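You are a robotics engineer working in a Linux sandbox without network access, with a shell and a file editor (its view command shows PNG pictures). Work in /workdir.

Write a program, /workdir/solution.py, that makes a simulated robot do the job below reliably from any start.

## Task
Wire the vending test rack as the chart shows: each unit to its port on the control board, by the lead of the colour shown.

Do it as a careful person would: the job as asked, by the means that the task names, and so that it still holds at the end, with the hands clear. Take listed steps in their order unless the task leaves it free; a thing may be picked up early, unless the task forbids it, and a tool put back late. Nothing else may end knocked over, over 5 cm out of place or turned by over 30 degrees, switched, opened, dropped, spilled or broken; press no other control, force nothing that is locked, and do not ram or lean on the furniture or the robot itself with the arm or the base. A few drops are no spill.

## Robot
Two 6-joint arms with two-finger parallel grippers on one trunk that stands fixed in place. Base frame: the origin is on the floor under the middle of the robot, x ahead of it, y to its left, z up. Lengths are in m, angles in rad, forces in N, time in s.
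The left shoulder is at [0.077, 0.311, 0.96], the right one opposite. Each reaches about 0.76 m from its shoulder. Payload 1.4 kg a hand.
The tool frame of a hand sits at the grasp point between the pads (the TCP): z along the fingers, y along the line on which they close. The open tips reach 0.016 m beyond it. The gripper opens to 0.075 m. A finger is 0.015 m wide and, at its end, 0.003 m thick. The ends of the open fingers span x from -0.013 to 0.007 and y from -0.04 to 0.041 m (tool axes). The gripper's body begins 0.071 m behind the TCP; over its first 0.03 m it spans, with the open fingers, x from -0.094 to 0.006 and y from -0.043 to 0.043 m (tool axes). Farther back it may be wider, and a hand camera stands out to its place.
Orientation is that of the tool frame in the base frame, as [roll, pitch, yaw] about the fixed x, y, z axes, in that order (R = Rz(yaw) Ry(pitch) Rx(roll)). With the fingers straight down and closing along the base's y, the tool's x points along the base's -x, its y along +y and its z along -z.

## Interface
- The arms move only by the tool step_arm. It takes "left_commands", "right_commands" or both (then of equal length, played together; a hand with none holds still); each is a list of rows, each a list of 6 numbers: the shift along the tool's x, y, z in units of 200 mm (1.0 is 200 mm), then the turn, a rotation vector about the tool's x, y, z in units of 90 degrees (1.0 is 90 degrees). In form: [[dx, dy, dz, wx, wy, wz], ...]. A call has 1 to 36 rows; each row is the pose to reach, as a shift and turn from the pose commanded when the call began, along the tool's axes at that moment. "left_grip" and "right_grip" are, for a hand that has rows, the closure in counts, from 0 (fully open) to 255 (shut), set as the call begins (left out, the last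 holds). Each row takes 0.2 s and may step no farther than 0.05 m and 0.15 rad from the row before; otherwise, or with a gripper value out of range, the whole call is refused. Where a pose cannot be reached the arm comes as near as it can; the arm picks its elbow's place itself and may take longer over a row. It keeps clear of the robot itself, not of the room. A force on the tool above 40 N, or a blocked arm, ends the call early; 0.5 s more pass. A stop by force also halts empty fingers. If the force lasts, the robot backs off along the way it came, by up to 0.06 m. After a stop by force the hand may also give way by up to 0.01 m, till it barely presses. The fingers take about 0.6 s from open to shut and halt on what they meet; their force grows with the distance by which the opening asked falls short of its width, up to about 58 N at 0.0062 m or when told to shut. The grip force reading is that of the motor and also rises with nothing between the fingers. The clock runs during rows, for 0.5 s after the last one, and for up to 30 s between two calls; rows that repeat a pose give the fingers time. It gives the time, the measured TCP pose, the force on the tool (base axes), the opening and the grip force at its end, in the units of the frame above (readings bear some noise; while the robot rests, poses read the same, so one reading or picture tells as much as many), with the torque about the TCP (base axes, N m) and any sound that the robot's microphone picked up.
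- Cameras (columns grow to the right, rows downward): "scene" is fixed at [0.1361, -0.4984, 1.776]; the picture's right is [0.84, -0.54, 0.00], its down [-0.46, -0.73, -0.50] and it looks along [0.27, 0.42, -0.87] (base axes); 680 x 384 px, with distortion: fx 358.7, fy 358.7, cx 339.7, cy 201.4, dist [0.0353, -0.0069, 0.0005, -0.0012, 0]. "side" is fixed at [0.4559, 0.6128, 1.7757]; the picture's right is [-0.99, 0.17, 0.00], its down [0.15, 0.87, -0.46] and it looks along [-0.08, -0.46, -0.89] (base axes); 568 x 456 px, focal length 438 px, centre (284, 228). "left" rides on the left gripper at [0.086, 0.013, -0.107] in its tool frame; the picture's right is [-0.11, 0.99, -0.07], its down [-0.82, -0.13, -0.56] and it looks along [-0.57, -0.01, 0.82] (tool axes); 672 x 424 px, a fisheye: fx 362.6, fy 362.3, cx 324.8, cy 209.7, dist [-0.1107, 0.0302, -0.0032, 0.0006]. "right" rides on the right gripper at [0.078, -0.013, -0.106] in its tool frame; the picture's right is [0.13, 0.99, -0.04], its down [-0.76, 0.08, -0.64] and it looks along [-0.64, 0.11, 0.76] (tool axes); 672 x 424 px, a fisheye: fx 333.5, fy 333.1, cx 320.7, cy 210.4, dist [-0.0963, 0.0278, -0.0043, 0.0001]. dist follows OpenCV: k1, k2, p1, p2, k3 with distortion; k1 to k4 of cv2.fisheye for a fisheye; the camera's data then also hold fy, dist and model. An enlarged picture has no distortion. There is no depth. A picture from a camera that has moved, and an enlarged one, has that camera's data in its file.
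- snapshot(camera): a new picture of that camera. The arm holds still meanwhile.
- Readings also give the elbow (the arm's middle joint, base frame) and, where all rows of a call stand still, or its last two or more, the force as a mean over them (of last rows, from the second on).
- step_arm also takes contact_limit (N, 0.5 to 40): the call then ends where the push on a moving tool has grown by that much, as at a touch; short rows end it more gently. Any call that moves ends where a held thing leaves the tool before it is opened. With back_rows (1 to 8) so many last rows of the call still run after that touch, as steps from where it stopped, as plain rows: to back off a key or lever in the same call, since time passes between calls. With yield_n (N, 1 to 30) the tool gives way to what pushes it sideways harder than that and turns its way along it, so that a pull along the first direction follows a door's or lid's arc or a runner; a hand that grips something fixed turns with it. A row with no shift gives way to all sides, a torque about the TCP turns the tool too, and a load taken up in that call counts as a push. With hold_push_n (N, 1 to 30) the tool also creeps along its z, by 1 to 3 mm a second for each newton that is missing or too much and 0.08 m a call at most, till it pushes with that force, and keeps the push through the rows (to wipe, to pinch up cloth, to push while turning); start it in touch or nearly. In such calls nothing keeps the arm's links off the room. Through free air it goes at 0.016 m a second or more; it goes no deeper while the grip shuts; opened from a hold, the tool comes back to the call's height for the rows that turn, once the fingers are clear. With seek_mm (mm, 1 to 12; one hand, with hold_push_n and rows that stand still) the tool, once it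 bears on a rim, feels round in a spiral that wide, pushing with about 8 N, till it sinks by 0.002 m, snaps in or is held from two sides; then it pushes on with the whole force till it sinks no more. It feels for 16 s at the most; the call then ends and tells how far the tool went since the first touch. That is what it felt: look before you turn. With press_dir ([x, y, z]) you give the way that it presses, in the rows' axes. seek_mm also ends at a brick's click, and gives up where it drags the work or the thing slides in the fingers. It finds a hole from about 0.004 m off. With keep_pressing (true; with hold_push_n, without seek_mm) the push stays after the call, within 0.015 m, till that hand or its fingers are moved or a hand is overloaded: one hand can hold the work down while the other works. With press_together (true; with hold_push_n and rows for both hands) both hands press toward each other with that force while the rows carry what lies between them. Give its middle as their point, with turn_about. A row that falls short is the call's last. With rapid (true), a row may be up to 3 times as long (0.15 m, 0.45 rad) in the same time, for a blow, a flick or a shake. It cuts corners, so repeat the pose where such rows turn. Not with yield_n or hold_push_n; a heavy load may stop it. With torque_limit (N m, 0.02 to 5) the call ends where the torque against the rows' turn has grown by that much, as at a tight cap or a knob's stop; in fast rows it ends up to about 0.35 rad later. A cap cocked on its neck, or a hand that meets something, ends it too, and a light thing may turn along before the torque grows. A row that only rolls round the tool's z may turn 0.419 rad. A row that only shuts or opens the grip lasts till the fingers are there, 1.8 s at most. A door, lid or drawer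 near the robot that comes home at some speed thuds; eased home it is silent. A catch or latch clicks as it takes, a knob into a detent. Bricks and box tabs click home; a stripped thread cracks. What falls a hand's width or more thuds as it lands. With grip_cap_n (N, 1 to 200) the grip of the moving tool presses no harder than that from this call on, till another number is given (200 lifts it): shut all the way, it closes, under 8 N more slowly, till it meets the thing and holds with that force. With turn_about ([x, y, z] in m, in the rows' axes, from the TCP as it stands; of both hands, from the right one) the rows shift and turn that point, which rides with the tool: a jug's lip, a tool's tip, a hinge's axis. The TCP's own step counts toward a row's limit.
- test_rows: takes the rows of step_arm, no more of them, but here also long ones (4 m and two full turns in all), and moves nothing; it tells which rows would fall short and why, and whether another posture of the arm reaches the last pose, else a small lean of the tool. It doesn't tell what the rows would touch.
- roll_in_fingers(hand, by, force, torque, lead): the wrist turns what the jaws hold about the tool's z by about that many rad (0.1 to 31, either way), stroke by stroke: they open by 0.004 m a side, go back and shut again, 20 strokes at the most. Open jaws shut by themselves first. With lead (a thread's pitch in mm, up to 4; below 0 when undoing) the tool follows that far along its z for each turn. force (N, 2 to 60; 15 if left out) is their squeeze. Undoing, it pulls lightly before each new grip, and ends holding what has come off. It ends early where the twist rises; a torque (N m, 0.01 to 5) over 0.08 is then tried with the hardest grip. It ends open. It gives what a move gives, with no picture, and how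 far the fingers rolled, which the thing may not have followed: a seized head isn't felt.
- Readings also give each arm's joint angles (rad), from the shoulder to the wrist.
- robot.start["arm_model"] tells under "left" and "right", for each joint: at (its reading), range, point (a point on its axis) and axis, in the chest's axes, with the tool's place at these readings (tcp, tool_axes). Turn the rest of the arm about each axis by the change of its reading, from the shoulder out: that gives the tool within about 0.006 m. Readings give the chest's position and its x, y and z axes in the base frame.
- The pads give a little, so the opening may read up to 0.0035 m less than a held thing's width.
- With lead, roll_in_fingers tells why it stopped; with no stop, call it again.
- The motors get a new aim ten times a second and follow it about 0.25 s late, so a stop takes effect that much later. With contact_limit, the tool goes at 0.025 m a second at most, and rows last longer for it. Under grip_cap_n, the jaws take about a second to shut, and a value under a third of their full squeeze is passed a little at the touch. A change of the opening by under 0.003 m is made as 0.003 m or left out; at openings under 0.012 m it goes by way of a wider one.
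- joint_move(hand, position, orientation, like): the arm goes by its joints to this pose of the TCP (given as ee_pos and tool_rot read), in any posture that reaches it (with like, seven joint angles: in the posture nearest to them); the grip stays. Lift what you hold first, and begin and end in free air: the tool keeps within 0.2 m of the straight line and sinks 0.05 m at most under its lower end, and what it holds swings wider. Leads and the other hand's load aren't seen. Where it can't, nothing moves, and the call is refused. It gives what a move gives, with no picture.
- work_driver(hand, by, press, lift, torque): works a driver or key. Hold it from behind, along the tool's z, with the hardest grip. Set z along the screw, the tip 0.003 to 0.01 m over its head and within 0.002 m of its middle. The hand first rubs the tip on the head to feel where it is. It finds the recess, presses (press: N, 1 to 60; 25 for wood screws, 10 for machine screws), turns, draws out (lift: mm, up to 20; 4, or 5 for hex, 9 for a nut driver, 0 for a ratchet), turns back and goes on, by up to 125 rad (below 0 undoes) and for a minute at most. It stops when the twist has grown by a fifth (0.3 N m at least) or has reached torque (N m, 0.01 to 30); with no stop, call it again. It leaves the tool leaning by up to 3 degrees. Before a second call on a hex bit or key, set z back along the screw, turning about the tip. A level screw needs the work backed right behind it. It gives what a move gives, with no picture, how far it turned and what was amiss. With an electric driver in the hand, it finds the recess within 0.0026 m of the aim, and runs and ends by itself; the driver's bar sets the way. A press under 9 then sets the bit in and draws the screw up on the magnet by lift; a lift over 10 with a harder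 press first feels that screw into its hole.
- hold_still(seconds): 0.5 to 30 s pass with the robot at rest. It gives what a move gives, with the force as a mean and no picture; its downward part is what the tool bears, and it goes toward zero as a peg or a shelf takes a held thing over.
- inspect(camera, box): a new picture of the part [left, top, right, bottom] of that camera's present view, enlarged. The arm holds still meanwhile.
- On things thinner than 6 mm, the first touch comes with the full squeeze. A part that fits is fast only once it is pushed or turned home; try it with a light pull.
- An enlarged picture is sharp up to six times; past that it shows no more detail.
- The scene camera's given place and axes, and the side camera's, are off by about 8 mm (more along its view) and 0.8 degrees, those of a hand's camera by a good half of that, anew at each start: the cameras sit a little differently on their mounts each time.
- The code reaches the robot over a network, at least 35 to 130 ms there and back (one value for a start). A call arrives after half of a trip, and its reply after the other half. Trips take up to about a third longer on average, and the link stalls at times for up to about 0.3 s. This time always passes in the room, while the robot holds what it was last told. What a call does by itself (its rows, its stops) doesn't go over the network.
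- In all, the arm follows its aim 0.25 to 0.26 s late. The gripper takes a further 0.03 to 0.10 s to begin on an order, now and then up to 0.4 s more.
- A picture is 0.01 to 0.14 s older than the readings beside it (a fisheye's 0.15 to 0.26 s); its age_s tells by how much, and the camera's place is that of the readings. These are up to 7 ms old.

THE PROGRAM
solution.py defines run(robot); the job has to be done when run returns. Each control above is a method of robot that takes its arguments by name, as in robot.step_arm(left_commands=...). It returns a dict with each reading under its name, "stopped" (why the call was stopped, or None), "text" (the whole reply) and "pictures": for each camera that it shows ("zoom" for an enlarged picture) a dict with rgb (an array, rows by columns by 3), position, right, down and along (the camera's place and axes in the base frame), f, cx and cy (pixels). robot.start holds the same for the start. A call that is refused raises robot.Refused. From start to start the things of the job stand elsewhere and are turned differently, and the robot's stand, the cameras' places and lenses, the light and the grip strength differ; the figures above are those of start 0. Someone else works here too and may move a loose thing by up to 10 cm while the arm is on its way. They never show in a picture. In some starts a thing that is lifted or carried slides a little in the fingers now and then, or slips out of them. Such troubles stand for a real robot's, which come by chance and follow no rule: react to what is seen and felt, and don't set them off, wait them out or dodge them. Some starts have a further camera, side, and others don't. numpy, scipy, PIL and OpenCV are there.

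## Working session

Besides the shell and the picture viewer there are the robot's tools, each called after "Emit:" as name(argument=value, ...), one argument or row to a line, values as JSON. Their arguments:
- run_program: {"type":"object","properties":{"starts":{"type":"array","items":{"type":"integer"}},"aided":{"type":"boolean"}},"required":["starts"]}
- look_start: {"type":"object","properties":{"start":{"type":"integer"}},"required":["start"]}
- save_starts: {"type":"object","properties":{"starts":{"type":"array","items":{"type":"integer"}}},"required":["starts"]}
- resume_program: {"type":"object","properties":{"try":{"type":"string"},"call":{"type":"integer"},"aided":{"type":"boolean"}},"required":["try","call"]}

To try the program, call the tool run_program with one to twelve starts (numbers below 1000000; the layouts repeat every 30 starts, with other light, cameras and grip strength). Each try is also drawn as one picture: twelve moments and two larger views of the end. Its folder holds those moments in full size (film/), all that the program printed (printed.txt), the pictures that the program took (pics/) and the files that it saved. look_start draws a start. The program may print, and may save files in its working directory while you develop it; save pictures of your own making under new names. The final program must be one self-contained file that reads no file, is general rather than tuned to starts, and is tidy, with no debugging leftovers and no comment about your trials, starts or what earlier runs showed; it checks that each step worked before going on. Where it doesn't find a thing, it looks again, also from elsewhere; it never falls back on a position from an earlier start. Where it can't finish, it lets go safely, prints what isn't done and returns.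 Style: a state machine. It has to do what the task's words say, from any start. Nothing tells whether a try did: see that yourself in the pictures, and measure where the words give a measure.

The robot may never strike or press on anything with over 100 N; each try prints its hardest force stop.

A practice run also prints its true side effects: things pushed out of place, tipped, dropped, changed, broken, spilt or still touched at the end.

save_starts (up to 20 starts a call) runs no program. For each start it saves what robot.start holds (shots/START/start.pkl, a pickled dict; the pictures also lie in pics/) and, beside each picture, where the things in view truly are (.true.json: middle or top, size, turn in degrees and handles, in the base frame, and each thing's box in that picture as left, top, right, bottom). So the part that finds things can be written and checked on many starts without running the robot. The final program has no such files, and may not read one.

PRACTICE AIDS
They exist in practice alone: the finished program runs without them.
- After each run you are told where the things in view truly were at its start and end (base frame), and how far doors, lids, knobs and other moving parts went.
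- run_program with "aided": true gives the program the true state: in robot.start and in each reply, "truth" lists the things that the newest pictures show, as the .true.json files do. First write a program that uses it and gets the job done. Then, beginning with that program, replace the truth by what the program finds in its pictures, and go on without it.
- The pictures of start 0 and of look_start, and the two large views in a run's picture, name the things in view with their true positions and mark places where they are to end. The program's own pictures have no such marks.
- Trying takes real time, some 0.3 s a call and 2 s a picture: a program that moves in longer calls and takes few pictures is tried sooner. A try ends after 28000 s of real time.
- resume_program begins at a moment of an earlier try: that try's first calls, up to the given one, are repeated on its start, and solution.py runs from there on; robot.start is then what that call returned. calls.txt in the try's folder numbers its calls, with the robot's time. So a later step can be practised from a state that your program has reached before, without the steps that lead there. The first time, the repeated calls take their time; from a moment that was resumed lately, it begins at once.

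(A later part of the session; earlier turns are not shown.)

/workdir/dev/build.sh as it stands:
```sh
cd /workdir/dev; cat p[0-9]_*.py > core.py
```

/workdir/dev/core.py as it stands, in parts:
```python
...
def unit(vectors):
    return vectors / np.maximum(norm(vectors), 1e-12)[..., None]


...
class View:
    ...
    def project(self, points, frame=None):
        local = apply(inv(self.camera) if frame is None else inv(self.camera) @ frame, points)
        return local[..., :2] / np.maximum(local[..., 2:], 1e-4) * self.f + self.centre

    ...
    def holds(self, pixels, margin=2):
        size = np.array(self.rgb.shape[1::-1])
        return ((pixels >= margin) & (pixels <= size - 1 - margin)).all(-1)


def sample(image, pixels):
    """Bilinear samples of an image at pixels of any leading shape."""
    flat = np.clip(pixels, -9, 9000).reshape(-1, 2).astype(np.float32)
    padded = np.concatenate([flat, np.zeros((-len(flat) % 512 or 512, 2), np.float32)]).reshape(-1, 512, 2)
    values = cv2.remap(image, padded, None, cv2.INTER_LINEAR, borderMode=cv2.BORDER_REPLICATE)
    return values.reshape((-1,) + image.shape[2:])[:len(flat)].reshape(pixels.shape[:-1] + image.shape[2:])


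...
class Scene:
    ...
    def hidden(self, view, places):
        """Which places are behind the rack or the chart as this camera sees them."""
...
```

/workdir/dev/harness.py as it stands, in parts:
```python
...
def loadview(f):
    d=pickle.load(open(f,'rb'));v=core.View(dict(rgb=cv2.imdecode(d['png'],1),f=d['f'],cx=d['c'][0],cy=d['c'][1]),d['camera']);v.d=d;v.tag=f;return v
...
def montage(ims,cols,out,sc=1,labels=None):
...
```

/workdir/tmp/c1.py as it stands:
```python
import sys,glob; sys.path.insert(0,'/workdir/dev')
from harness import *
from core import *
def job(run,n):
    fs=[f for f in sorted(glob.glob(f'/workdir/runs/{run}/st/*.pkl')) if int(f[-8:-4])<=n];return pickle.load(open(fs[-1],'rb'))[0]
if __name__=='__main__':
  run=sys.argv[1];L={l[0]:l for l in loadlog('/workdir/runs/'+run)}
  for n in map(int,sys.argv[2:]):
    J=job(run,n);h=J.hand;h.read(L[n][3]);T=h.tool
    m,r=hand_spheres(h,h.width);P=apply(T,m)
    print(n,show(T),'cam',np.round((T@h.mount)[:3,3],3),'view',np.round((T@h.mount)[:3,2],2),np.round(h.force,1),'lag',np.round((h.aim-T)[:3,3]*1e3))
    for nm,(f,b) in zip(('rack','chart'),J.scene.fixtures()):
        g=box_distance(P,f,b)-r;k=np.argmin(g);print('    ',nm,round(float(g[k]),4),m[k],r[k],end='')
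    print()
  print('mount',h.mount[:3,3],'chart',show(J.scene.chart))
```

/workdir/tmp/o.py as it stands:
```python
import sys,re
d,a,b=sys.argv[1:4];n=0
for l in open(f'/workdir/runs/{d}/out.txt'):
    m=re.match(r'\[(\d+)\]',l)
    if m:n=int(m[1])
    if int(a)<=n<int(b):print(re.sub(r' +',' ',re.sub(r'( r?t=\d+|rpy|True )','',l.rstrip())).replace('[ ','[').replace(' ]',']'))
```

```bash
cd /workdir; python3 tmp/o.py 048_start306 302 711 | grep -E "^\[|pull" | grep -vE "CHOOSE|LOCATE" | cut -c1-120 | tr '\n' ';' | sed -e 's/ white None//g' -e 's/; pull/ /g' | fold -w 4000; echo; grep -n "FRONT_TOPS\|REAR_TOPS\|SLIDING_FORCE\|FOOT_" dev/p2_rack.py; python3 - <<'E'
import sys,glob;sys.path.insert(0,'/workdir/dev');sys.path.insert(0,'/workdir/tmp')
from c1 import *
fs=[f for f in sorted(glob.glob(f'/workdir/runs/048_start306/v/*.pkl')) if 300<=int(f.split('/')[-1][:4])<=711 and ('look_out' in f)]
groups=[];last=-99
for f in fs:
    n=int(f.split('/')[-1][:4])
    if n-last>12:groups.append([])
    groups[-1].append(f);last=n
ims=[];labs=[]
grid=np.moveaxis(np.mgrid[0.32:-0.16:-0.001,-0.16:-0.56:-0.001,0.002:1:1][...,0],0,-1)
for g in groups:
    n=int(g[0].split('/')[-1][:4]);J=job('048_start306',n);im=np.zeros(grid.shape,np.uint8);best=np.full(grid.shape[:2],-1.)
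    for f in g:
        v=loadview(f);px=v.project(grid);ok=v.holds(px)&~J.scene.hidden(v,grid.reshape(-1,3)).reshape(grid.shape[:2])
        q=unit(v.camera[:3,3]-grid)[...,2]*ok-2*~ok;c=sample(v.rgb,px);q=q-1*(c.max(2)<70);m=q>best;im[m]=np.clip(c[m],0,255);best[m]=q[m]
    P=lambda x,y:(int((-.16-y)*1000),int((.32-x)*1000))
    cv2.rectangle(im,P(.098,-.16),P(-.003,-.315),(0,255,255),1)
    for x in(.012,.083):cv2.circle(im,P(x,-.28),9,(255,255,0),1)
    ims.append(im);labs.append(n)
montage(ims,4,'/workdir/tmp/m.png',labels=labs);print(J.hands[0].shoulder,J.hands[1].shoulder)
E
```

```text
[306] PLAN white COINS ([153. -284.2 7.] [0. 2. -18.], [130.1 -351.7 7.] [0. 0. -18.]);[306] PICK;[313] HOIST  False [92. -354. 78.];[317] FREE  [109. -356. 52.]  False [100. -381. 41.]  [104. -356. 63.]  False [102. -355. 68.];[355] FREE;[355] PUT_BACK ([152. -284.3 7.] [0. 2. -18.], [112.1 -349. 57.] [0. -1. -7.])  [118. -355. 22.];[363] PLAN_DRAG;[373] DRAG ([152. -284.3 7.] [0. 2. -18.], [127.2 -353.7 10.] [0. -17. -8.])  False [-31. -309. 35.];[383] FREE  [-42. -284. 32.]  False [-36. -318. 39.]  False [-25. -321. 47.];[409] FREE  False [-3. -332. 38.]  False [-4. -333. 39.]  False [-3. -333. 37.];[443] FREE  False [-6. -334. 37.]  False [-6. -338. 37.]  False [-5. -336. 41.];[469] FREE;[469] PUT_BACK ([147.9 -281.3 7.] [0. 1. -18.], [150.7 -373.2 7.] [0. 0. -5.])  [-43. -284. 23.];[479] PLAN_DRAG;[489] DRAG ([148.7 -279.2 7.] [0. 1. -17.], [109. -362.4 8.] [-0. -6. -7.])  False [-25. -320. 31.];[499] FREE  [-38. -293. 31.]  False [-33. -309. 33.]  False [-21. -316. 41.];[528] FREE  False [-2. -330. 34.]  False [-4. -330. 33.]  False [-4. -331. 31.];[563] FREE  False [-8. -326. 38.]  False [-5. -329. 36.]  False [-5. -328. 36.];[587] FREE;[587] PUT_BACK ([148.5 -277.2 7.] [0.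 3. -7.], [152.2 -360.3 8.] [0. -7. -0.])  [-42. -296. 19.];[597] PLAN_DRAG;[607] DRAG ([148.4 -276.2 8.] [0. 4. -6.], [117.3 -352.9 8.] [-0. -5. -3.])  False [-28. -293. 27.];[616] FREE  [-33. -282. 27.]  False [-29. -292. 31.]  False [-29. -292. 31.];[644] FREE;[644] PUT_BACK ([145.3 -275.4 8.] [0. 4. -5.], [137.3 -341.9 10.] [0. -15. -6.])  [-33. -287. 18.];[652] PLAN_DRAG;[662] DRAG ([145.4 -276.4 8.] [0. 4. -6.], [130.4 -342.8 8.] [-0. -5. -4.])  [10. -399. 35.];[678] SET_ASIDE  [10. -399. 25.];[685] PLAN_DRAG;[695] DRAG ([145.3 -275.4 8.] [0. 4. -3.], [83.4 -386.8 11.] [-0. -4. -5.])  False [-26. -354. 26.];[706] FREE;[706] PUT_BACK ([145.4 -276.4 8.] [0. 4. -3.], [59.7 -398.8 8.] [-0. -5. 8.])  [-19. -327. 27.];
7:FOOT_Y, FOOT_FRICTION, SLIDING_FORCE = 0.28, 0.6, 14
8:REAR_TOPS = {"left": (0.088, 0.245, 0.124), "right": (0.088, -0.145, 0.110)}
9:FRONT_TOPS = {"left": (0, 0.24, 0.104), "right": (0, -0.1, 0.092)}
[-0.5168  0.2056  0.2254] [-0.4434 -0.4077  0.2235]
```

View /workdir/tmp/m.png

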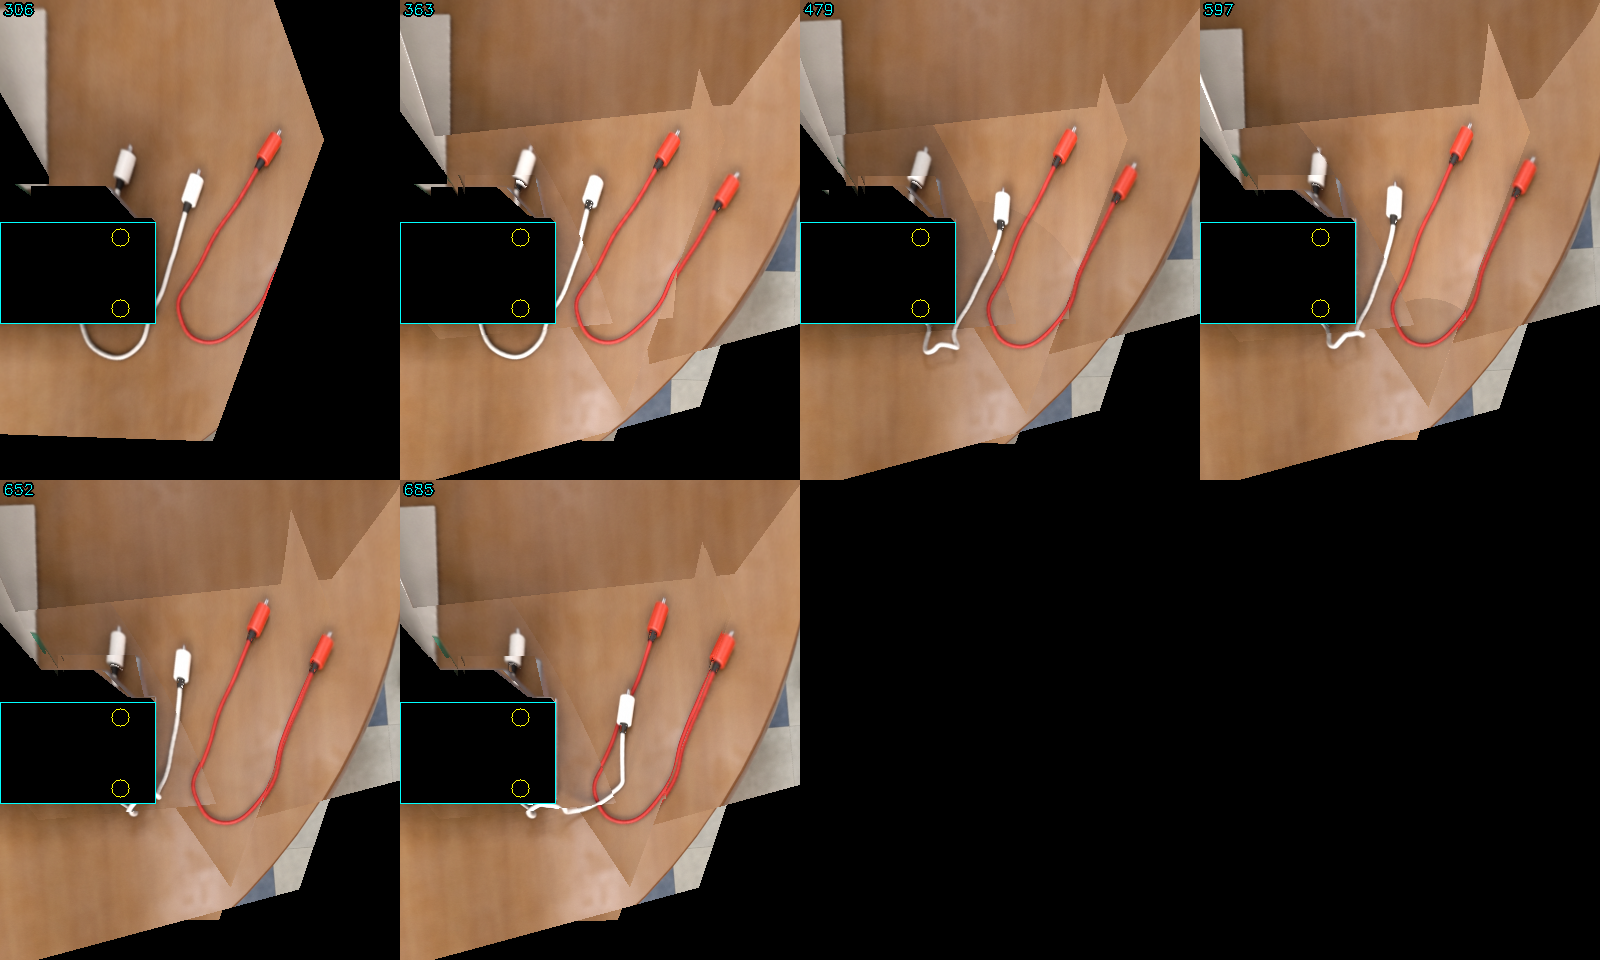

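```bash
cd /workdir && sh dev/build.sh && wc -l dev/core.py dev/p*.py
```

```text
  1778 dev/core.py
   174 dev/p1_geom.py
   147 dev/p2_rack.py
    98 dev/p3_chart.py
   244 dev/p4_plug.py
   267 dev/p5_arm.py
    82 dev/p6_scene.py
   232 dev/p7_hand.py
   534 dev/p8_job.py
  3556 total
```

```bash
cd /workdir && cat dev/p8_job.py
```

```text
# ---------------------------------------------------------------------------------------------- the job

# Poses of the left hand as (x, y, z, heading, lean); the right hand mirrors them.
FIRST_SIGHTS = ((0.38, 0.1, 0.94, 0, 28), (0.3, 0.15, 0.97, -10, 35), (0.44, 0.1, 0.97, -15, 30))
RACK_SIGHTS = ((-0.1, 0, 0.13, 0, 38), (-0.09, 0.13, 0.12, -10, 38), (-0.1, 0.28, 0.17, -30, 25),
               (0.04, 0.44, 0.16, 0, 15), (0.02, 0.42, 0.16, 0, 15), (-0.09, 0.14, 0.24, -5, 15))
CHART_SIGHTS = ((-0.07, 0.03, 0.32, 0, 55), (-0.1, 0.12, 0.36, -10, 50), (-0.04, -0.03, 0.34, -5, 45))
LOOKOUTS = (((-0.06, 0.15, 0.25, 0, 5), (-0.1, 0.13, 0)), ((0.04, 0.33, 0.25, 0, 25), (0.15, 0.36, 0)),
            ((0.04, 0.48, 0.25, -10, 25), (0.1, 0.46, 0)), ((-0.03, 0.3, 0.24, -10, 12), (-0.07, 0.29, 0)),
            ((0.1, 0.33, 0.26, -65, 20), (0.15, 0.29, 0)), ((-0.05, 0.03, 0.2, -20, 20), (-0.09, 0.03, 0)),
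            ((0.2, 0.3, 0.36, 0, 25), (0.38, 0.3, 0)))
SOCKET_SIGHTS = ((-0.035, 0, 0.13, 32), (-0.03, 0.04, 0.16, 20), (-0.045, -0.04, 0.12, 36))
SEARCH = 0.0015 * np.array([(0, 0), (0, 0), (0, 1), (0, -1), (1, 0), (-1, 0)])
EASY_REACH = 0.59
FLEX = 0.00022
HOME_WITHIN = 0.0026
PICKS_PER_LEAD = 16
TIPPINGS_PER_LEAD = 8


class Lead:
    def __init__(self, unit_name, colour, port):
        self.unit, self.colour, self.port = unit_name, colour, port
        self.shape = ROUND if port in ROUND_SOCKETS else FLAT
        self.span = SOCKETS[unit_name] - SOCKETS[port]
        self.picks, self.tippings, self.caught, self.hangs_free = 0, 0, False, True


class Job:
    """The state machine. Each state does one step, checks it and returns the next state."""

    def __init__(self, robot):
        self.scene = Scene()
        self.hands = [Hand(robot, name, self.scene) for name in ("left", "right")]
        self.hands[1].partner, self.hands[0].partner = self.hands
        self.hand = self.hands[0]
        self.leads = []
        self.lead = self.socket = self.grasp = self.goal = None
        self.misses, self.drift, self.ways_to_tip = 0, 0, []
        self.latched, self.standing_out, self.reviewed = set(), set(), set()
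        self.repushes = dict.fromkeys(SOCKETS, 0)

    def use(self, hand):
        hand.partner.park()
        self.hand = hand
        return hand

    def own_hand(self):
        return self.hands[SOCKETS[self.lead.unit] < 0]

    def inserter(self, socket):
        """The hand on the lead's side, unless it would have to stretch to this socket and the other is nearer."""
        own, place = self.own_hand(), seat(socket)[:3, 3]
        return own if own.stretch(place) < max(EASY_REACH, own.partner.stretch(place)) else own.partner

    def open_sockets(self, lead):
        return [socket for socket in (lead.port, lead.unit) if socket not in self.scene.filled]

    def calibrate(self):
        """Finds the rack with each hand, and from several sights of it how the arm and its camera truly stand."""
        for hand in self.hands:
            self.use(hand)
            sights, views = [], []
            for group in (FIRST_SIGHTS, RACK_SIGHTS):
                for sight in group:
                    hand.move(hand.mirrored(*sight), rest=1)
                    views.append(hand.picture([0, -0.2], 1.0))
                    rack = find_rack(views[-1])
                    if rack is not None:
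                        sights.append((hand.angles, inv(rack) @ views[-1].camera))
                    if sights and group is FIRST_SIGHTS:
                        break
                if group is RACK_SIGHTS:
                    hand.centre_camera(views)
                if not sights or not hand.calibrate(sights):
                    return self.finish
        return self.study_chart

    def study_chart(self):
        for hand, sight in itertools.product(self.hands[::-1], CHART_SIGHTS):
            self.use(hand).travel(hand.mirrored(*sight))
            view = hand.look(np.array([0.2, 0, 0.12]), 0.8)
            self.scene.chart = find_chart(view)
            rows = None if self.scene.chart is None else read_chart(view, self.scene.chart)
            if rows:
                self.leads = sorted((Lead(*row) for row in rows), key=lambda lead: abs(lead.span))
                return self.survey
        return self.finish

    def look_out(self, lookout):
        self.hand.travel(self.hand.mirrored(*lookout[0]), width=OPEN)
        return self.hand.look(np.multiply(lookout[1], [1, self.hand.side, 1]), 0.85)

    def survey(self):
        views = []
        for hand in self.hands[::-1]:
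            self.use(hand)
            views += [self.look_out(lookout) for lookout in LOOKOUTS[:3]]
        self.scene.table_middle[:2], self.scene.table_radius = find_table(views)
        for lead in self.leads:
            found = [hit for view in views for hit in find_plugs(view, lead.colour, lead.shape, self.scene)]
            self.scene.loose[lead.colour] = [plug for plug, sureness in distinct(found)[:2] if sureness > SURE]
        return self.choose_lead

    def choose_lead(self):
        """Goes on with the first lead that is not done. When none is left, every plug gets a last look."""
        for self.lead in self.leads:
            if self.open_sockets(self.lead) and self.lead.picks < PICKS_PER_LEAD:
                self.lead.picks += 1
                self.use(self.own_hand())
                return self.locate
        for self.socket in sorted(self.scene.filled - self.reviewed, key=SOCKETS.get):
            self.lead = next(lead for lead in self.leads if self.socket in (lead.port, lead.unit))
            self.use(self.inserter(self.socket))
            self.reviewed.add(self.socket)
            return self.check
        return self.finish

    def lookouts_near(self, plugs):
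        middle = np.mean([plug[:3, 3] for plug in plugs], 0) * [1, self.hand.side, 1]
        return sorted(LOOKOUTS, key=lambda lookout: norm(middle - lookout[1]))

    def locate(self):
        """Finds the lead's loose plugs, looking first where they were last."""
        hand, lead, scene = self.hand, self.lead, self.scene
        wanted, found = len(self.open_sockets(lead)), []
        hand.overlook_rack()
        for lookout in self.lookouts_near(scene.loose[lead.colour] or [seat(lead.unit)]):
            for hit in find_plugs(self.look_out(lookout), lead.colour, lead.shape, scene)[:4]:
                if len(found) < wanted and len(distinct(found + [hit])) > len(found):
                    hit = hit if hit[1] > SURE + 0.1 else hand.confirm(lead, hit[0])
                    found = distinct(found + [hit]) if hit[1] > SURE else found
            if len(found) == wanted:
                break
        scene.loose[lead.colour] = [plug for plug, _ in found]
        lead.hangs_free &= len(found) == wanted
        if found:
            return self.plan_drag if lead.caught else self.plan
        lead.picks += 3
        return self.plan_unplugging if wanted == 1 and lead.picks < PICKS_PER_LEAD - 2 else self.choose_lead

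    def pairs(self):
        """The loose plugs, each with the socket that leaves the cable uncrossed, in the order of work."""
        lead, plugs, sockets = self.lead, self.scene.loose[self.lead.colour], self.open_sockets(self.lead)
        leftward = np.cross(UP, sum(plug[:3, 0] for plug in plugs))
        pairs = list(zip(sorted(plugs, key=lambda plug: np.sign(lead.span) * plug[:3, 3] @ leftward), sockets))
        short_of_unit = sum(plug[1, 3] - SOCKETS[socket] for plug, socket in pairs) * lead.span < 0
        return pairs[::-1] if short_of_unit and all(map(in_front, plugs)) else pairs

    def stages(self, plug, socket, reverse=False):
        """Poses before the rack, the best first, in which to lay a plug down for a better grasp."""
        side, lead = self.hand.side, self.lead
        y = SOCKETS[socket] if in_front(plug) else side * (0.245 if socket == lead.port else 0.315)
        outward = np.sign(lead.span) * (1 if socket == lead.unit else -1)
        unwound = wrap(heading_of(plug) - outward) + outward
        heading = wrap(unwound / 2 + np.pi) if reverse else side * 0.25 * (not in_front(plug))
        return [level([-0.07, y + short, PLUG_HEIGHT], heading) for short in (0, 0.07 * side)]

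    def adopt(self, hand, plug, width, leans, yaws, goals, tilts=(0, -13, 13)):
        """Takes up the best of these grasps as the next one. False if none will do."""
        planned = hand.plan_grasp(plug, width, leans, yaws, goals, tilts)
        if planned:
            self.grasp, self.goal = planned
            self.use(hand)
        return bool(planned)

    def plan(self):
        """Picks the plug to take next and where it goes: to a socket if it can, else to a better place."""
        hand, width, pairs = self.hand, self.lead.shape.width, self.pairs()
        leans, yaws = (30, 20, 40, 10, 47, 0, -10), np.array([0, -12, 12, -24, 24, -35, 35, -45, 45])
        gathered, all_seen = all(in_front(plug) for plug, _ in pairs), len(pairs) == len(self.open_sockets(self.lead))
        for plug, self.socket in pairs:
            inserter, stages = self.inserter(self.socket), self.stages(plug, self.socket)
            in_turn = all_seen if gathered else inserter is hand and plug is pairs[0][0]
            if in_turn and self.adopt(inserter, plug, width, (40, 43, 37), yaws[:5], [seat(self.socket)]):
                return self.pick
            self.socket = None
            staged = all_seen and norm((plug - stages[0])[:2, 3]) < 0.025 and abs(heading_of(plug)) < 25 * DEG
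            if not staged and self.adopt(hand, plug, width, leans, yaws, stages):
                return self.pick
        for plug, socket in pairs:
            if self.adopt(hand, plug, width, leans, yaws + 180, self.stages(plug, socket, reverse=True)):
                return self.pick
        return self.plan_drag

    def drag_goals(self, spot, plug):
        """Where a spot on the cable has to go, so that its plug comes to lie in the open and within reach."""
        hand, (x, y), heading = self.hand, spot[:2, 3], heading_of(spot)
        if in_front(plug):
            place = [x - 0.1 - plug[0, 3], y - 0.02 * hand.side, 0.012]
        else:
            nearer = max(0.06, hand.stretch(plug[:3, 3]) - 0.57)
            place = [max(0.02, x - nearer), hand.side * np.clip(abs(y), 0.4, 0.44), 0.012]
        return [level(place, heading - turn) for turn in (np.clip(heading_of(plug) / 2, -0.4, 0.4), heading / 2)]

    def plan_drag(self):
        """Picks a spot to grip the cable: near a plug that cannot be grasped, or near the corner that holds it."""
        hand, lead, scene = self.hand, self.lead, self.scene
        plugs, spots = scene.loose[lead.colour], []
        views = [self.look_out(lookout) for lookout in self.lookouts_near(plugs)[:5]]
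        for plug in plugs:
            cable = trace_cable(views, lead.colour, plug, scene)
            for index in range(4, min(48, len(cable) - 2), 2):
                along = cable[index - 2] - cable[index + 2]
                spot = level(cable[index] + 0.0015 * UP, wrap(2 * np.arctan2(along[1], along[0])) / 2)
                distance = norm(cable[index] - [-0.04, 0.29 * hand.side, 0]) if lead.caught else 0.005 * index
                spots.append((distance + 0.03 * len(hand.failed_near(spot)), spot, plug))
        spots.sort(key=lambda ranked: ranked[0])
        for yaws, (_, spot, plug) in itertools.product(((0, -15, 15, -28, 28), (-40, 40, -55, 55)), spots):
            if self.adopt(hand, spot, 0.012, (20, 30, 40, 46), yaws, self.drag_goals(spot, plug), tilts=[0]):
                return self.drag
        return self.plan_askew

    def plan_askew(self):
        """As a last resort, allows a grasp that is far from square to the plug."""
        lead, self.socket = self.lead, None
        lead.picks += 2
        lead.caught = False
        for plug, socket in self.pairs() if lead.picks < PICKS_PER_LEAD else []:
            if self.adopt(self.hand, plug, lead.shape.width, (30, 38, 42, 46), range(-60, 61, 10),
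                          self.stages(plug, socket), tilts=(0, -13, 13, -25, 25)):
                return self.pick
        return self.choose_lead

    def plan_unplugging(self):
        """A plug that is nowhere on the table hangs over its edge. The lead has to be lifted by its other plug."""
        lead = self.lead
        self.socket = lead.port if lead.port in self.scene.filled else lead.unit
        self.grasp = Grasp(seat(self.socket), np.eye(4), hold_at(40 * DEG), lead.shape.width + 0.013)
        return self.regrip

    def drag(self):
        """Draws the lead into the open by its cable."""
        hand, grasp = self.hand, self.grasp
        hand.travel(shifted(grasp.tool(), 0.03 * UP), width=grasp.opening)
        if not hand.settle(shifted(grasp.tool(), 0.004 * UP), 0.005):
            return self.withdraw
        hand.drive([hand.loaded(shifted(grasp.tool(), -0.003 * UP), grasp.plug[:3, 3], -2 * UP)] * 2)
        hand.grip(0)
        if hand.width > 0:
            self.lead.caught = False
        else:
            hand.failed_grasps.append(grasp.tool())
        self.ways_to_tip = [1, -1, 1] if grasp.plug[0, 3] < 0.03 else [-1, 1, -1]
        lifted, end = shifted(grasp.tool(), 0.02 * UP), shifted(self.goal @ grasp.hold, 0.015 * UP)
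        follows = hand.pull(lifted, hand.within_reach(shifted(lifted, 0.8 * (end - lifted)[1, 3] * LEFT)), end)
        return self.set_aside if follows else self.free

    def set_aside(self):
        self.hand.pull(self.hand.within_reach(self.goal @ self.grasp.hold))
        self.hand.let_go(0.05 * UP)
        return self.choose_lead

    def pick(self):
        """Comes down on the plug in stages, looking where it lies each time, and grips it."""
        hand, lead, grasp = self.hand, self.lead, self.grasp
        rest = [plug for plug in self.scene.loose[lead.colour] if plug is not grasp.plug]
        hand.travel(shifted(grasp.tool(), 0.045 * UP), width=grasp.opening)
        for height, reach, within in ((0.018, 0.015, 0.01), (0, 0.006, 0.0022)):
            plug, sureness = hand.confirm(lead, grasp.plug, reach)
            if sureness > LIKELY and plug[:3, 0] @ grasp.plug[:3, 0] < 0:
                self.scene.loose[lead.colour] = rest + [plug]
                lead.picks += 1
                return self.plan if sureness > SURE and lead.picks < PICKS_PER_LEAD else self.withdraw
            if sureness > (LIKELY if norm((plug - grasp.plug)[:2, 3]) < reach / 2 else SURE + 0.05):
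                hand.refit(grasp, plug)
            elif height and not hand.failed_near(grasp.plug):
                return self.withdraw
            if height and not hand.solve([grasp.tool()], 0)[1][0]:
                return self.plan_drag
            if not hand.settle(shifted(grasp.tool(), height * UP), within):
                return self.withdraw
        hand.grip(0)
        hand.hold = grasp.hold
        if not hand.has_plug(lead.shape):
            return self.withdraw
        hand.move(shifted(hand.aim, 0.03 * UP - 0.008 * hand.held[:3, 0]), step=0.015)
        if not hand.has_plug(lead.shape):
            return self.withdraw
        self.scene.loose[lead.colour] = rest
        is_outer = any(hand.side * (grasp.plug - other)[1, 3] > 0 for other in rest)
        self.misses = self.drift = 0
        self.ways_to_tip = [-1] if is_outer and not lead.tippings else [-1, 1, -1]
        in_the_open = in_front(grasp.plug) and lead.hangs_free
        return self.carry if in_the_open or len(self.open_sockets(lead)) == 1 else self.hoist

    def withdraw(self):
        """Gives up a grasp, so that another is tried next."""
        self.hand.failed_grasps.append(self.grasp.tool())
        self.hand.let_go(0.05 * UP)
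        return self.choose_lead

    def hoist(self):
        """Lifts the lead till it hangs free."""
        hand, side = self.hand, self.hand.side
        x, y = hand.held[:2, 3] * [1, side]
        halfway = level([x - 0.03, side * (y + 0.02), 0.2], heading_of(hand.held) / 2) @ hold_at(40 * DEG)
        top = hand.aloft(np.clip(x, 0, 0.16), np.clip(y, 0.41, 0.46))
        return self.land if hand.pull(shifted(hand.aim, 0.1 * UP), hand.within_reach(halfway), top) else self.free

    def land(self):
        """Takes the hanging lead round the rack's end and lands its other plug in front."""
        hand, y = self.hand, 0.24 if self.socket else 0.28
        if not hand.has_plug(self.lead.shape):
            return self.recover
        lowered = hand.within_reach(pose([-0.04, hand.side * y, 0.24]) @ hold_at(40 * DEG))
        if (hand.move(hand.aloft(0.06, 0.41), hand.aloft(-0.02, 0.37), hand.aloft(-0.02, y), step=0.02, rest=5)
                or hand.move(lowered, step=0.012)):
            return self.recover
        self.scene.loose[self.lead.colour], self.lead.hangs_free = [], True
        return self.carry

    def free(self):
        """The cable is caught under the rack: the other hand tips the rack while this one draws the lead out."""
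        hand, lead, side, by_cable = self.hand, self.lead, self.hand.side, self.hand.hold is None
        lead.hangs_free = False
        if not self.ways_to_tip or lead.tippings >= TIPPINGS_PER_LEAD or not (by_cable or hand.has_plug(lead.shape)):
            return self.put_back
        way = self.ways_to_tip.pop()
        slack = shifted(self.grasp.tool(), [-0.005, 0, 0.015 if by_cable else 0.035])
        if len(self.ways_to_tip) < 2 and lead.tippings:
            slack[:2, 3] = 0.1 if by_cable and way < 0 else np.clip(slack[0, 3] - 0.03, 0.03, 0.1), 0.38 * side
            hand.pull(*hand.way_to(hand.within_reach(slack)))
        else:
            hand.pull(slack)
        lead.tippings += 1
        hand.partner.tip_rack(way)
        height, strain = (0.06, FIRM_STRAIN) if by_cable and way > 0 else (slack[2, 3], LIGHT_STRAIN)
        hand.pull(hand.within_reach(pose([min(slack[0, 3], 0.2), 0.47 * side, height], slack[:3, :3])), strain=strain)
        length = max(norm(hand.tool[:3, 3] - [0.1, 0.3 * side, 0]), 0.17 * by_cable)
        rising = [np.clip(slack[0, 3], 0.05, 0.13), (0.3 + 0.6 * length) * side, max(0.8 * length, 0.06)]
        free = hand.pull(hand.within_reach(pose(rising, slack[:3, :3])))
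        free = free and (by_cable or hand.pull(hand.aloft(0.13, 0.43)) and hand.has_plug(lead.shape))
        hand.partner.lower_rack()
        if not free:
            return self.free
        lead.caught = False
        return self.set_aside if by_cable else self.land

    def put_back(self):
        self.hand.pull(shifted(self.grasp.tool(), 0.03 * UP), shifted(self.grasp.tool(), 0.003 * UP))
        self.hand.let_go(0.05 * UP)
        self.lead.picks += 1
        self.lead.caught = True
        return self.choose_lead

    def carry(self):
        hand, shape = self.hand, self.lead.shape
        offset = -(shape.nose + 0.012) * AHEAD if self.socket else 0.03 * UP
        hand.travel(shifted(self.goal, offset + 0.015 * (UP - AHEAD)) @ hand.hold, step=0.02)
        if not hand.has_plug(shape) or self.socket and not hand.sight_rack():
            return self.recover
        hand.measure_hold(self.lead)
        hand.correct(shifted(self.goal, offset) @ hand.hold)
        return self.align if self.socket else self.lay_down

    def lay_down(self):
        hand = self.hand
        hand.correct(shifted(self.goal, 0.002 * UP) @ hand.hold)
        self.scene.loose[self.lead.colour].append(hand.held)
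        hand.let_go(0.05 * UP)
        return self.choose_lead

    def recover(self):
        """Puts down what is left in the fingers, to take it anew. If a twist in the cable has stood the plug on
        edge, the cable is stretched out."""
        hand, lead = self.hand, self.lead
        hand.hold = hold_at(35 * DEG)
        self.socket, self.goal = None, pose([-0.07, np.clip(hand.tool[1, 3], -0.3, 0.3), PLUG_HEIGHT])
        hand.travel(shifted(self.goal, 0.03 * UP) @ hand.hold, step=0.02)
        if hand.has_plug(lead.shape) and hand.width < lead.shape.width - 0.003:
            outward = np.sign(self.goal[1, 3] - SOCKETS[lead.port] - lead.span / 2)
            place = self.goal[:3, 3] + [-0.01, 0.12 * outward, 0.03]
            poses = [level(place, outward * turn * DEG) @ hand.hold for turn in (45, 25, 0)]
            hand.pull(hand.first_reached(poses, 0.03))
            self.goal = shifted(hand.aim @ inv(hand.hold), -0.03 * UP)
        return self.lay_down

    def align(self):
        """Brings the plug's tip just before the socket, a little to one side or another after a miss."""
        hand, shape = self.hand, self.lead.shape
        if self.misses >= len(SEARCH) or not hand.measure_hold(self.lead) or not hand.can_insert():
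            return self.recover
        self.goal = shifted(seat(self.socket), np.r_[0, SEARCH[self.misses] - 0.6 * self.drift] + 0.0006 * UP)
        for gap in (0.007, 0.004, 0.003, 0.0025, 0.002):
            hand.correct(shifted(self.goal, -(shape.nose + gap) * AHEAD) @ hand.hold)
            if hand.lag > 0.025 or not hand.sight_rack():
                return self.recover
            if gap < 0.005 and norm((apply(hand.held, shape.tip) - self.goal[:3, 3])[1:]) < 0.0011:
                return self.enter
        return self.back_out

    def depth(self):
        """How far the held plug's nose is in its socket."""
        return apply(self.hand.held, self.lead.shape.tip)[0]

    def press(self, force, sideways=0.0):
        along = self.hand.held[0, 3] - self.goal[0, 3] + 0.002 * (force > 0)
        return self.hand.press(shifted(self.goal, along * AHEAD), force, sideways)

    def enter(self):
        hand, shape = self.hand, self.lead.shape
        hand.snaps = 0
        hand.correct(shifted(self.goal, (0.002 - shape.nose) * AHEAD) @ hand.hold, step=0.003)
        for force in (3, 6, 9):
            self.press(force)
            if force > 3 and hand.sight_rack() and self.depth() > 0.002:
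                return self.push
        self.drift = np.clip(apply(hand.held, shape.tip) - self.goal[:3, 3], -0.003, 0.003)[1:]
        self.press(0)
        return self.back_out

    def back_out(self):
        hand = self.hand
        self.misses += 1
        for force in (-4, -8, -12):
            if self.depth() > 0.003:
                self.press(force)
        hand.move(shifted(self.goal, -(self.lead.shape.nose + 0.013) * AHEAD) @ hand.hold, rest=1)
        return self.align

    def push(self):
        """Pushes harder and harder, at last with a wiggle, till the plug snaps in or the rack gives way."""
        hand, nose = self.hand, self.lead.shape.nose
        for force in range(10, 23 + 2 * self.repushes[self.socket], 2):
            wiggle = 2 * (force > 14) * (-1) ** (force // 2)
            if hand.snaps or self.press(force, wiggle) or self.depth() > nose + 0.003 + FLEX * force:
                break
        self.press(3)
        if hand.snaps:
            self.latched.add(self.socket)
        elif self.socket not in self.latched and hand.sight_rack() and self.depth() < nose - 0.002:
            return self.back_out
        self.press(-2)
        self.press(0)
        hand.let_go([-0.015, 0, 0.04])
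        return self.check

    def look_at_socket(self, lead, socket):
        """The pose of the plug in this socket, or None if none is seen there from any of three places."""
        hand = self.hand
        for x, y, z, lean in SOCKET_SIGHTS:
            hand.travel(hand.within_reach(pose([x, SOCKETS[socket] + y, z], tool_axes(0, lean * DEG))), rest=1)
            plug = hand.in_socket(lead, socket) if hand.sight_rack() else None
            if plug is not None:
                return plug
        return None

    def check(self):
        """Looks whether the plug is home. One that stands out or has not snapped in is pushed again."""
        lead, socket = self.lead, self.socket
        plug = self.look_at_socket(lead, socket)
        self.scene.filled.discard(socket)
        self.standing_out.discard(socket)
        if plug is None and socket in self.reviewed:
            self.latched.discard(socket)
            self.reviewed.discard(socket)
        if plug is not None:
            if plug[0, 3] < -BODY_HALF - HOME_WITHIN:
                self.standing_out.add(socket)
            if socket not in self.latched - self.standing_out and self.repushes[socket] < 3:
                self.repushes[socket] += 1
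                self.grasp = Grasp(pose(plug[:3, 3]), np.eye(4), hold_at(40 * DEG), lead.shape.width + 0.013)
                return self.regrip
        if plug is not None or socket in self.latched:
            self.scene.filled.add(socket)
        return self.choose_lead

    def regrip(self):
        hand, grasp = self.hand, self.grasp
        hand.travel(shifted(grasp.tool(), [-0.012, 0, 0.03]), width=grasp.opening)
        for height in (0.012, 0, 0):
            if not hand.sight_rack():
                return self.check
            hand.correct(shifted(grasp.tool(), height * UP))
        hand.grip(0)
        if not hand.has_plug(self.lead.shape):
            hand.let_go([-0.015, 0, 0.04])
            return self.check
        hand.hold, hand.snaps = inv(grasp.plug) @ hand.tool, 0
        self.goal, self.misses, self.drift = seat(self.socket), 0, 0
        return self.unplug if self.socket in self.scene.filled else self.push

    def unplug(self):
        hand, nose = self.hand, self.lead.shape.nose
        for force in range(4, 27, 2):
            if self.press(-force) or self.depth() < nose - 0.005 - FLEX * force:
                break
        self.press(-3)
        if not hand.sight_rack() or self.depth() > 0.004:
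            self.press(0)
            hand.let_go([-0.015, 0, 0.04])
            return self.check
        hand.move(shifted(self.grasp.tool(), -0.05 * AHEAD), step=0.02)
        self.scene.filled.discard(self.socket)
        self.latched.discard(self.socket)
        self.goal = self.grasp.plug = self.stages(self.goal, self.lead.port)[0]
        self.socket, self.ways_to_tip = None, []
        return self.hoist

    def give_up(self):
        """After a call that the robot has refused: sets the rack and a held plug down."""
        with contextlib.suppress(self.hand.robot.Refused):
            self.hand.partner.lower_rack()
            if self.hand.hold is not None:
                self.recover()()
        return self.finish

    def finish(self):
        for hand in self.hands:
            with contextlib.suppress(hand.robot.Refused):
                hand.park()
        if not self.leads:
            print("Nothing is wired: the rack or its chart could not be made out.")
        for lead in self.leads:
            for socket in (lead.port, lead.unit):
                if socket not in self.scene.filled - self.standing_out:
                    print(f"Not done: the {lead.colour} lead is not home in {socket}.")


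def in_front(plug):
    return plug[0, 3] < -0.015 and abs(plug[1, 3]) < 0.34


def run(robot):
    job = Job(robot)
    state = job.calibrate
    while state:
        try:
            state = state()
        except robot.Refused as refusal:
            print(f"The robot refused a call: {refusal}")
            state = job.give_up
```

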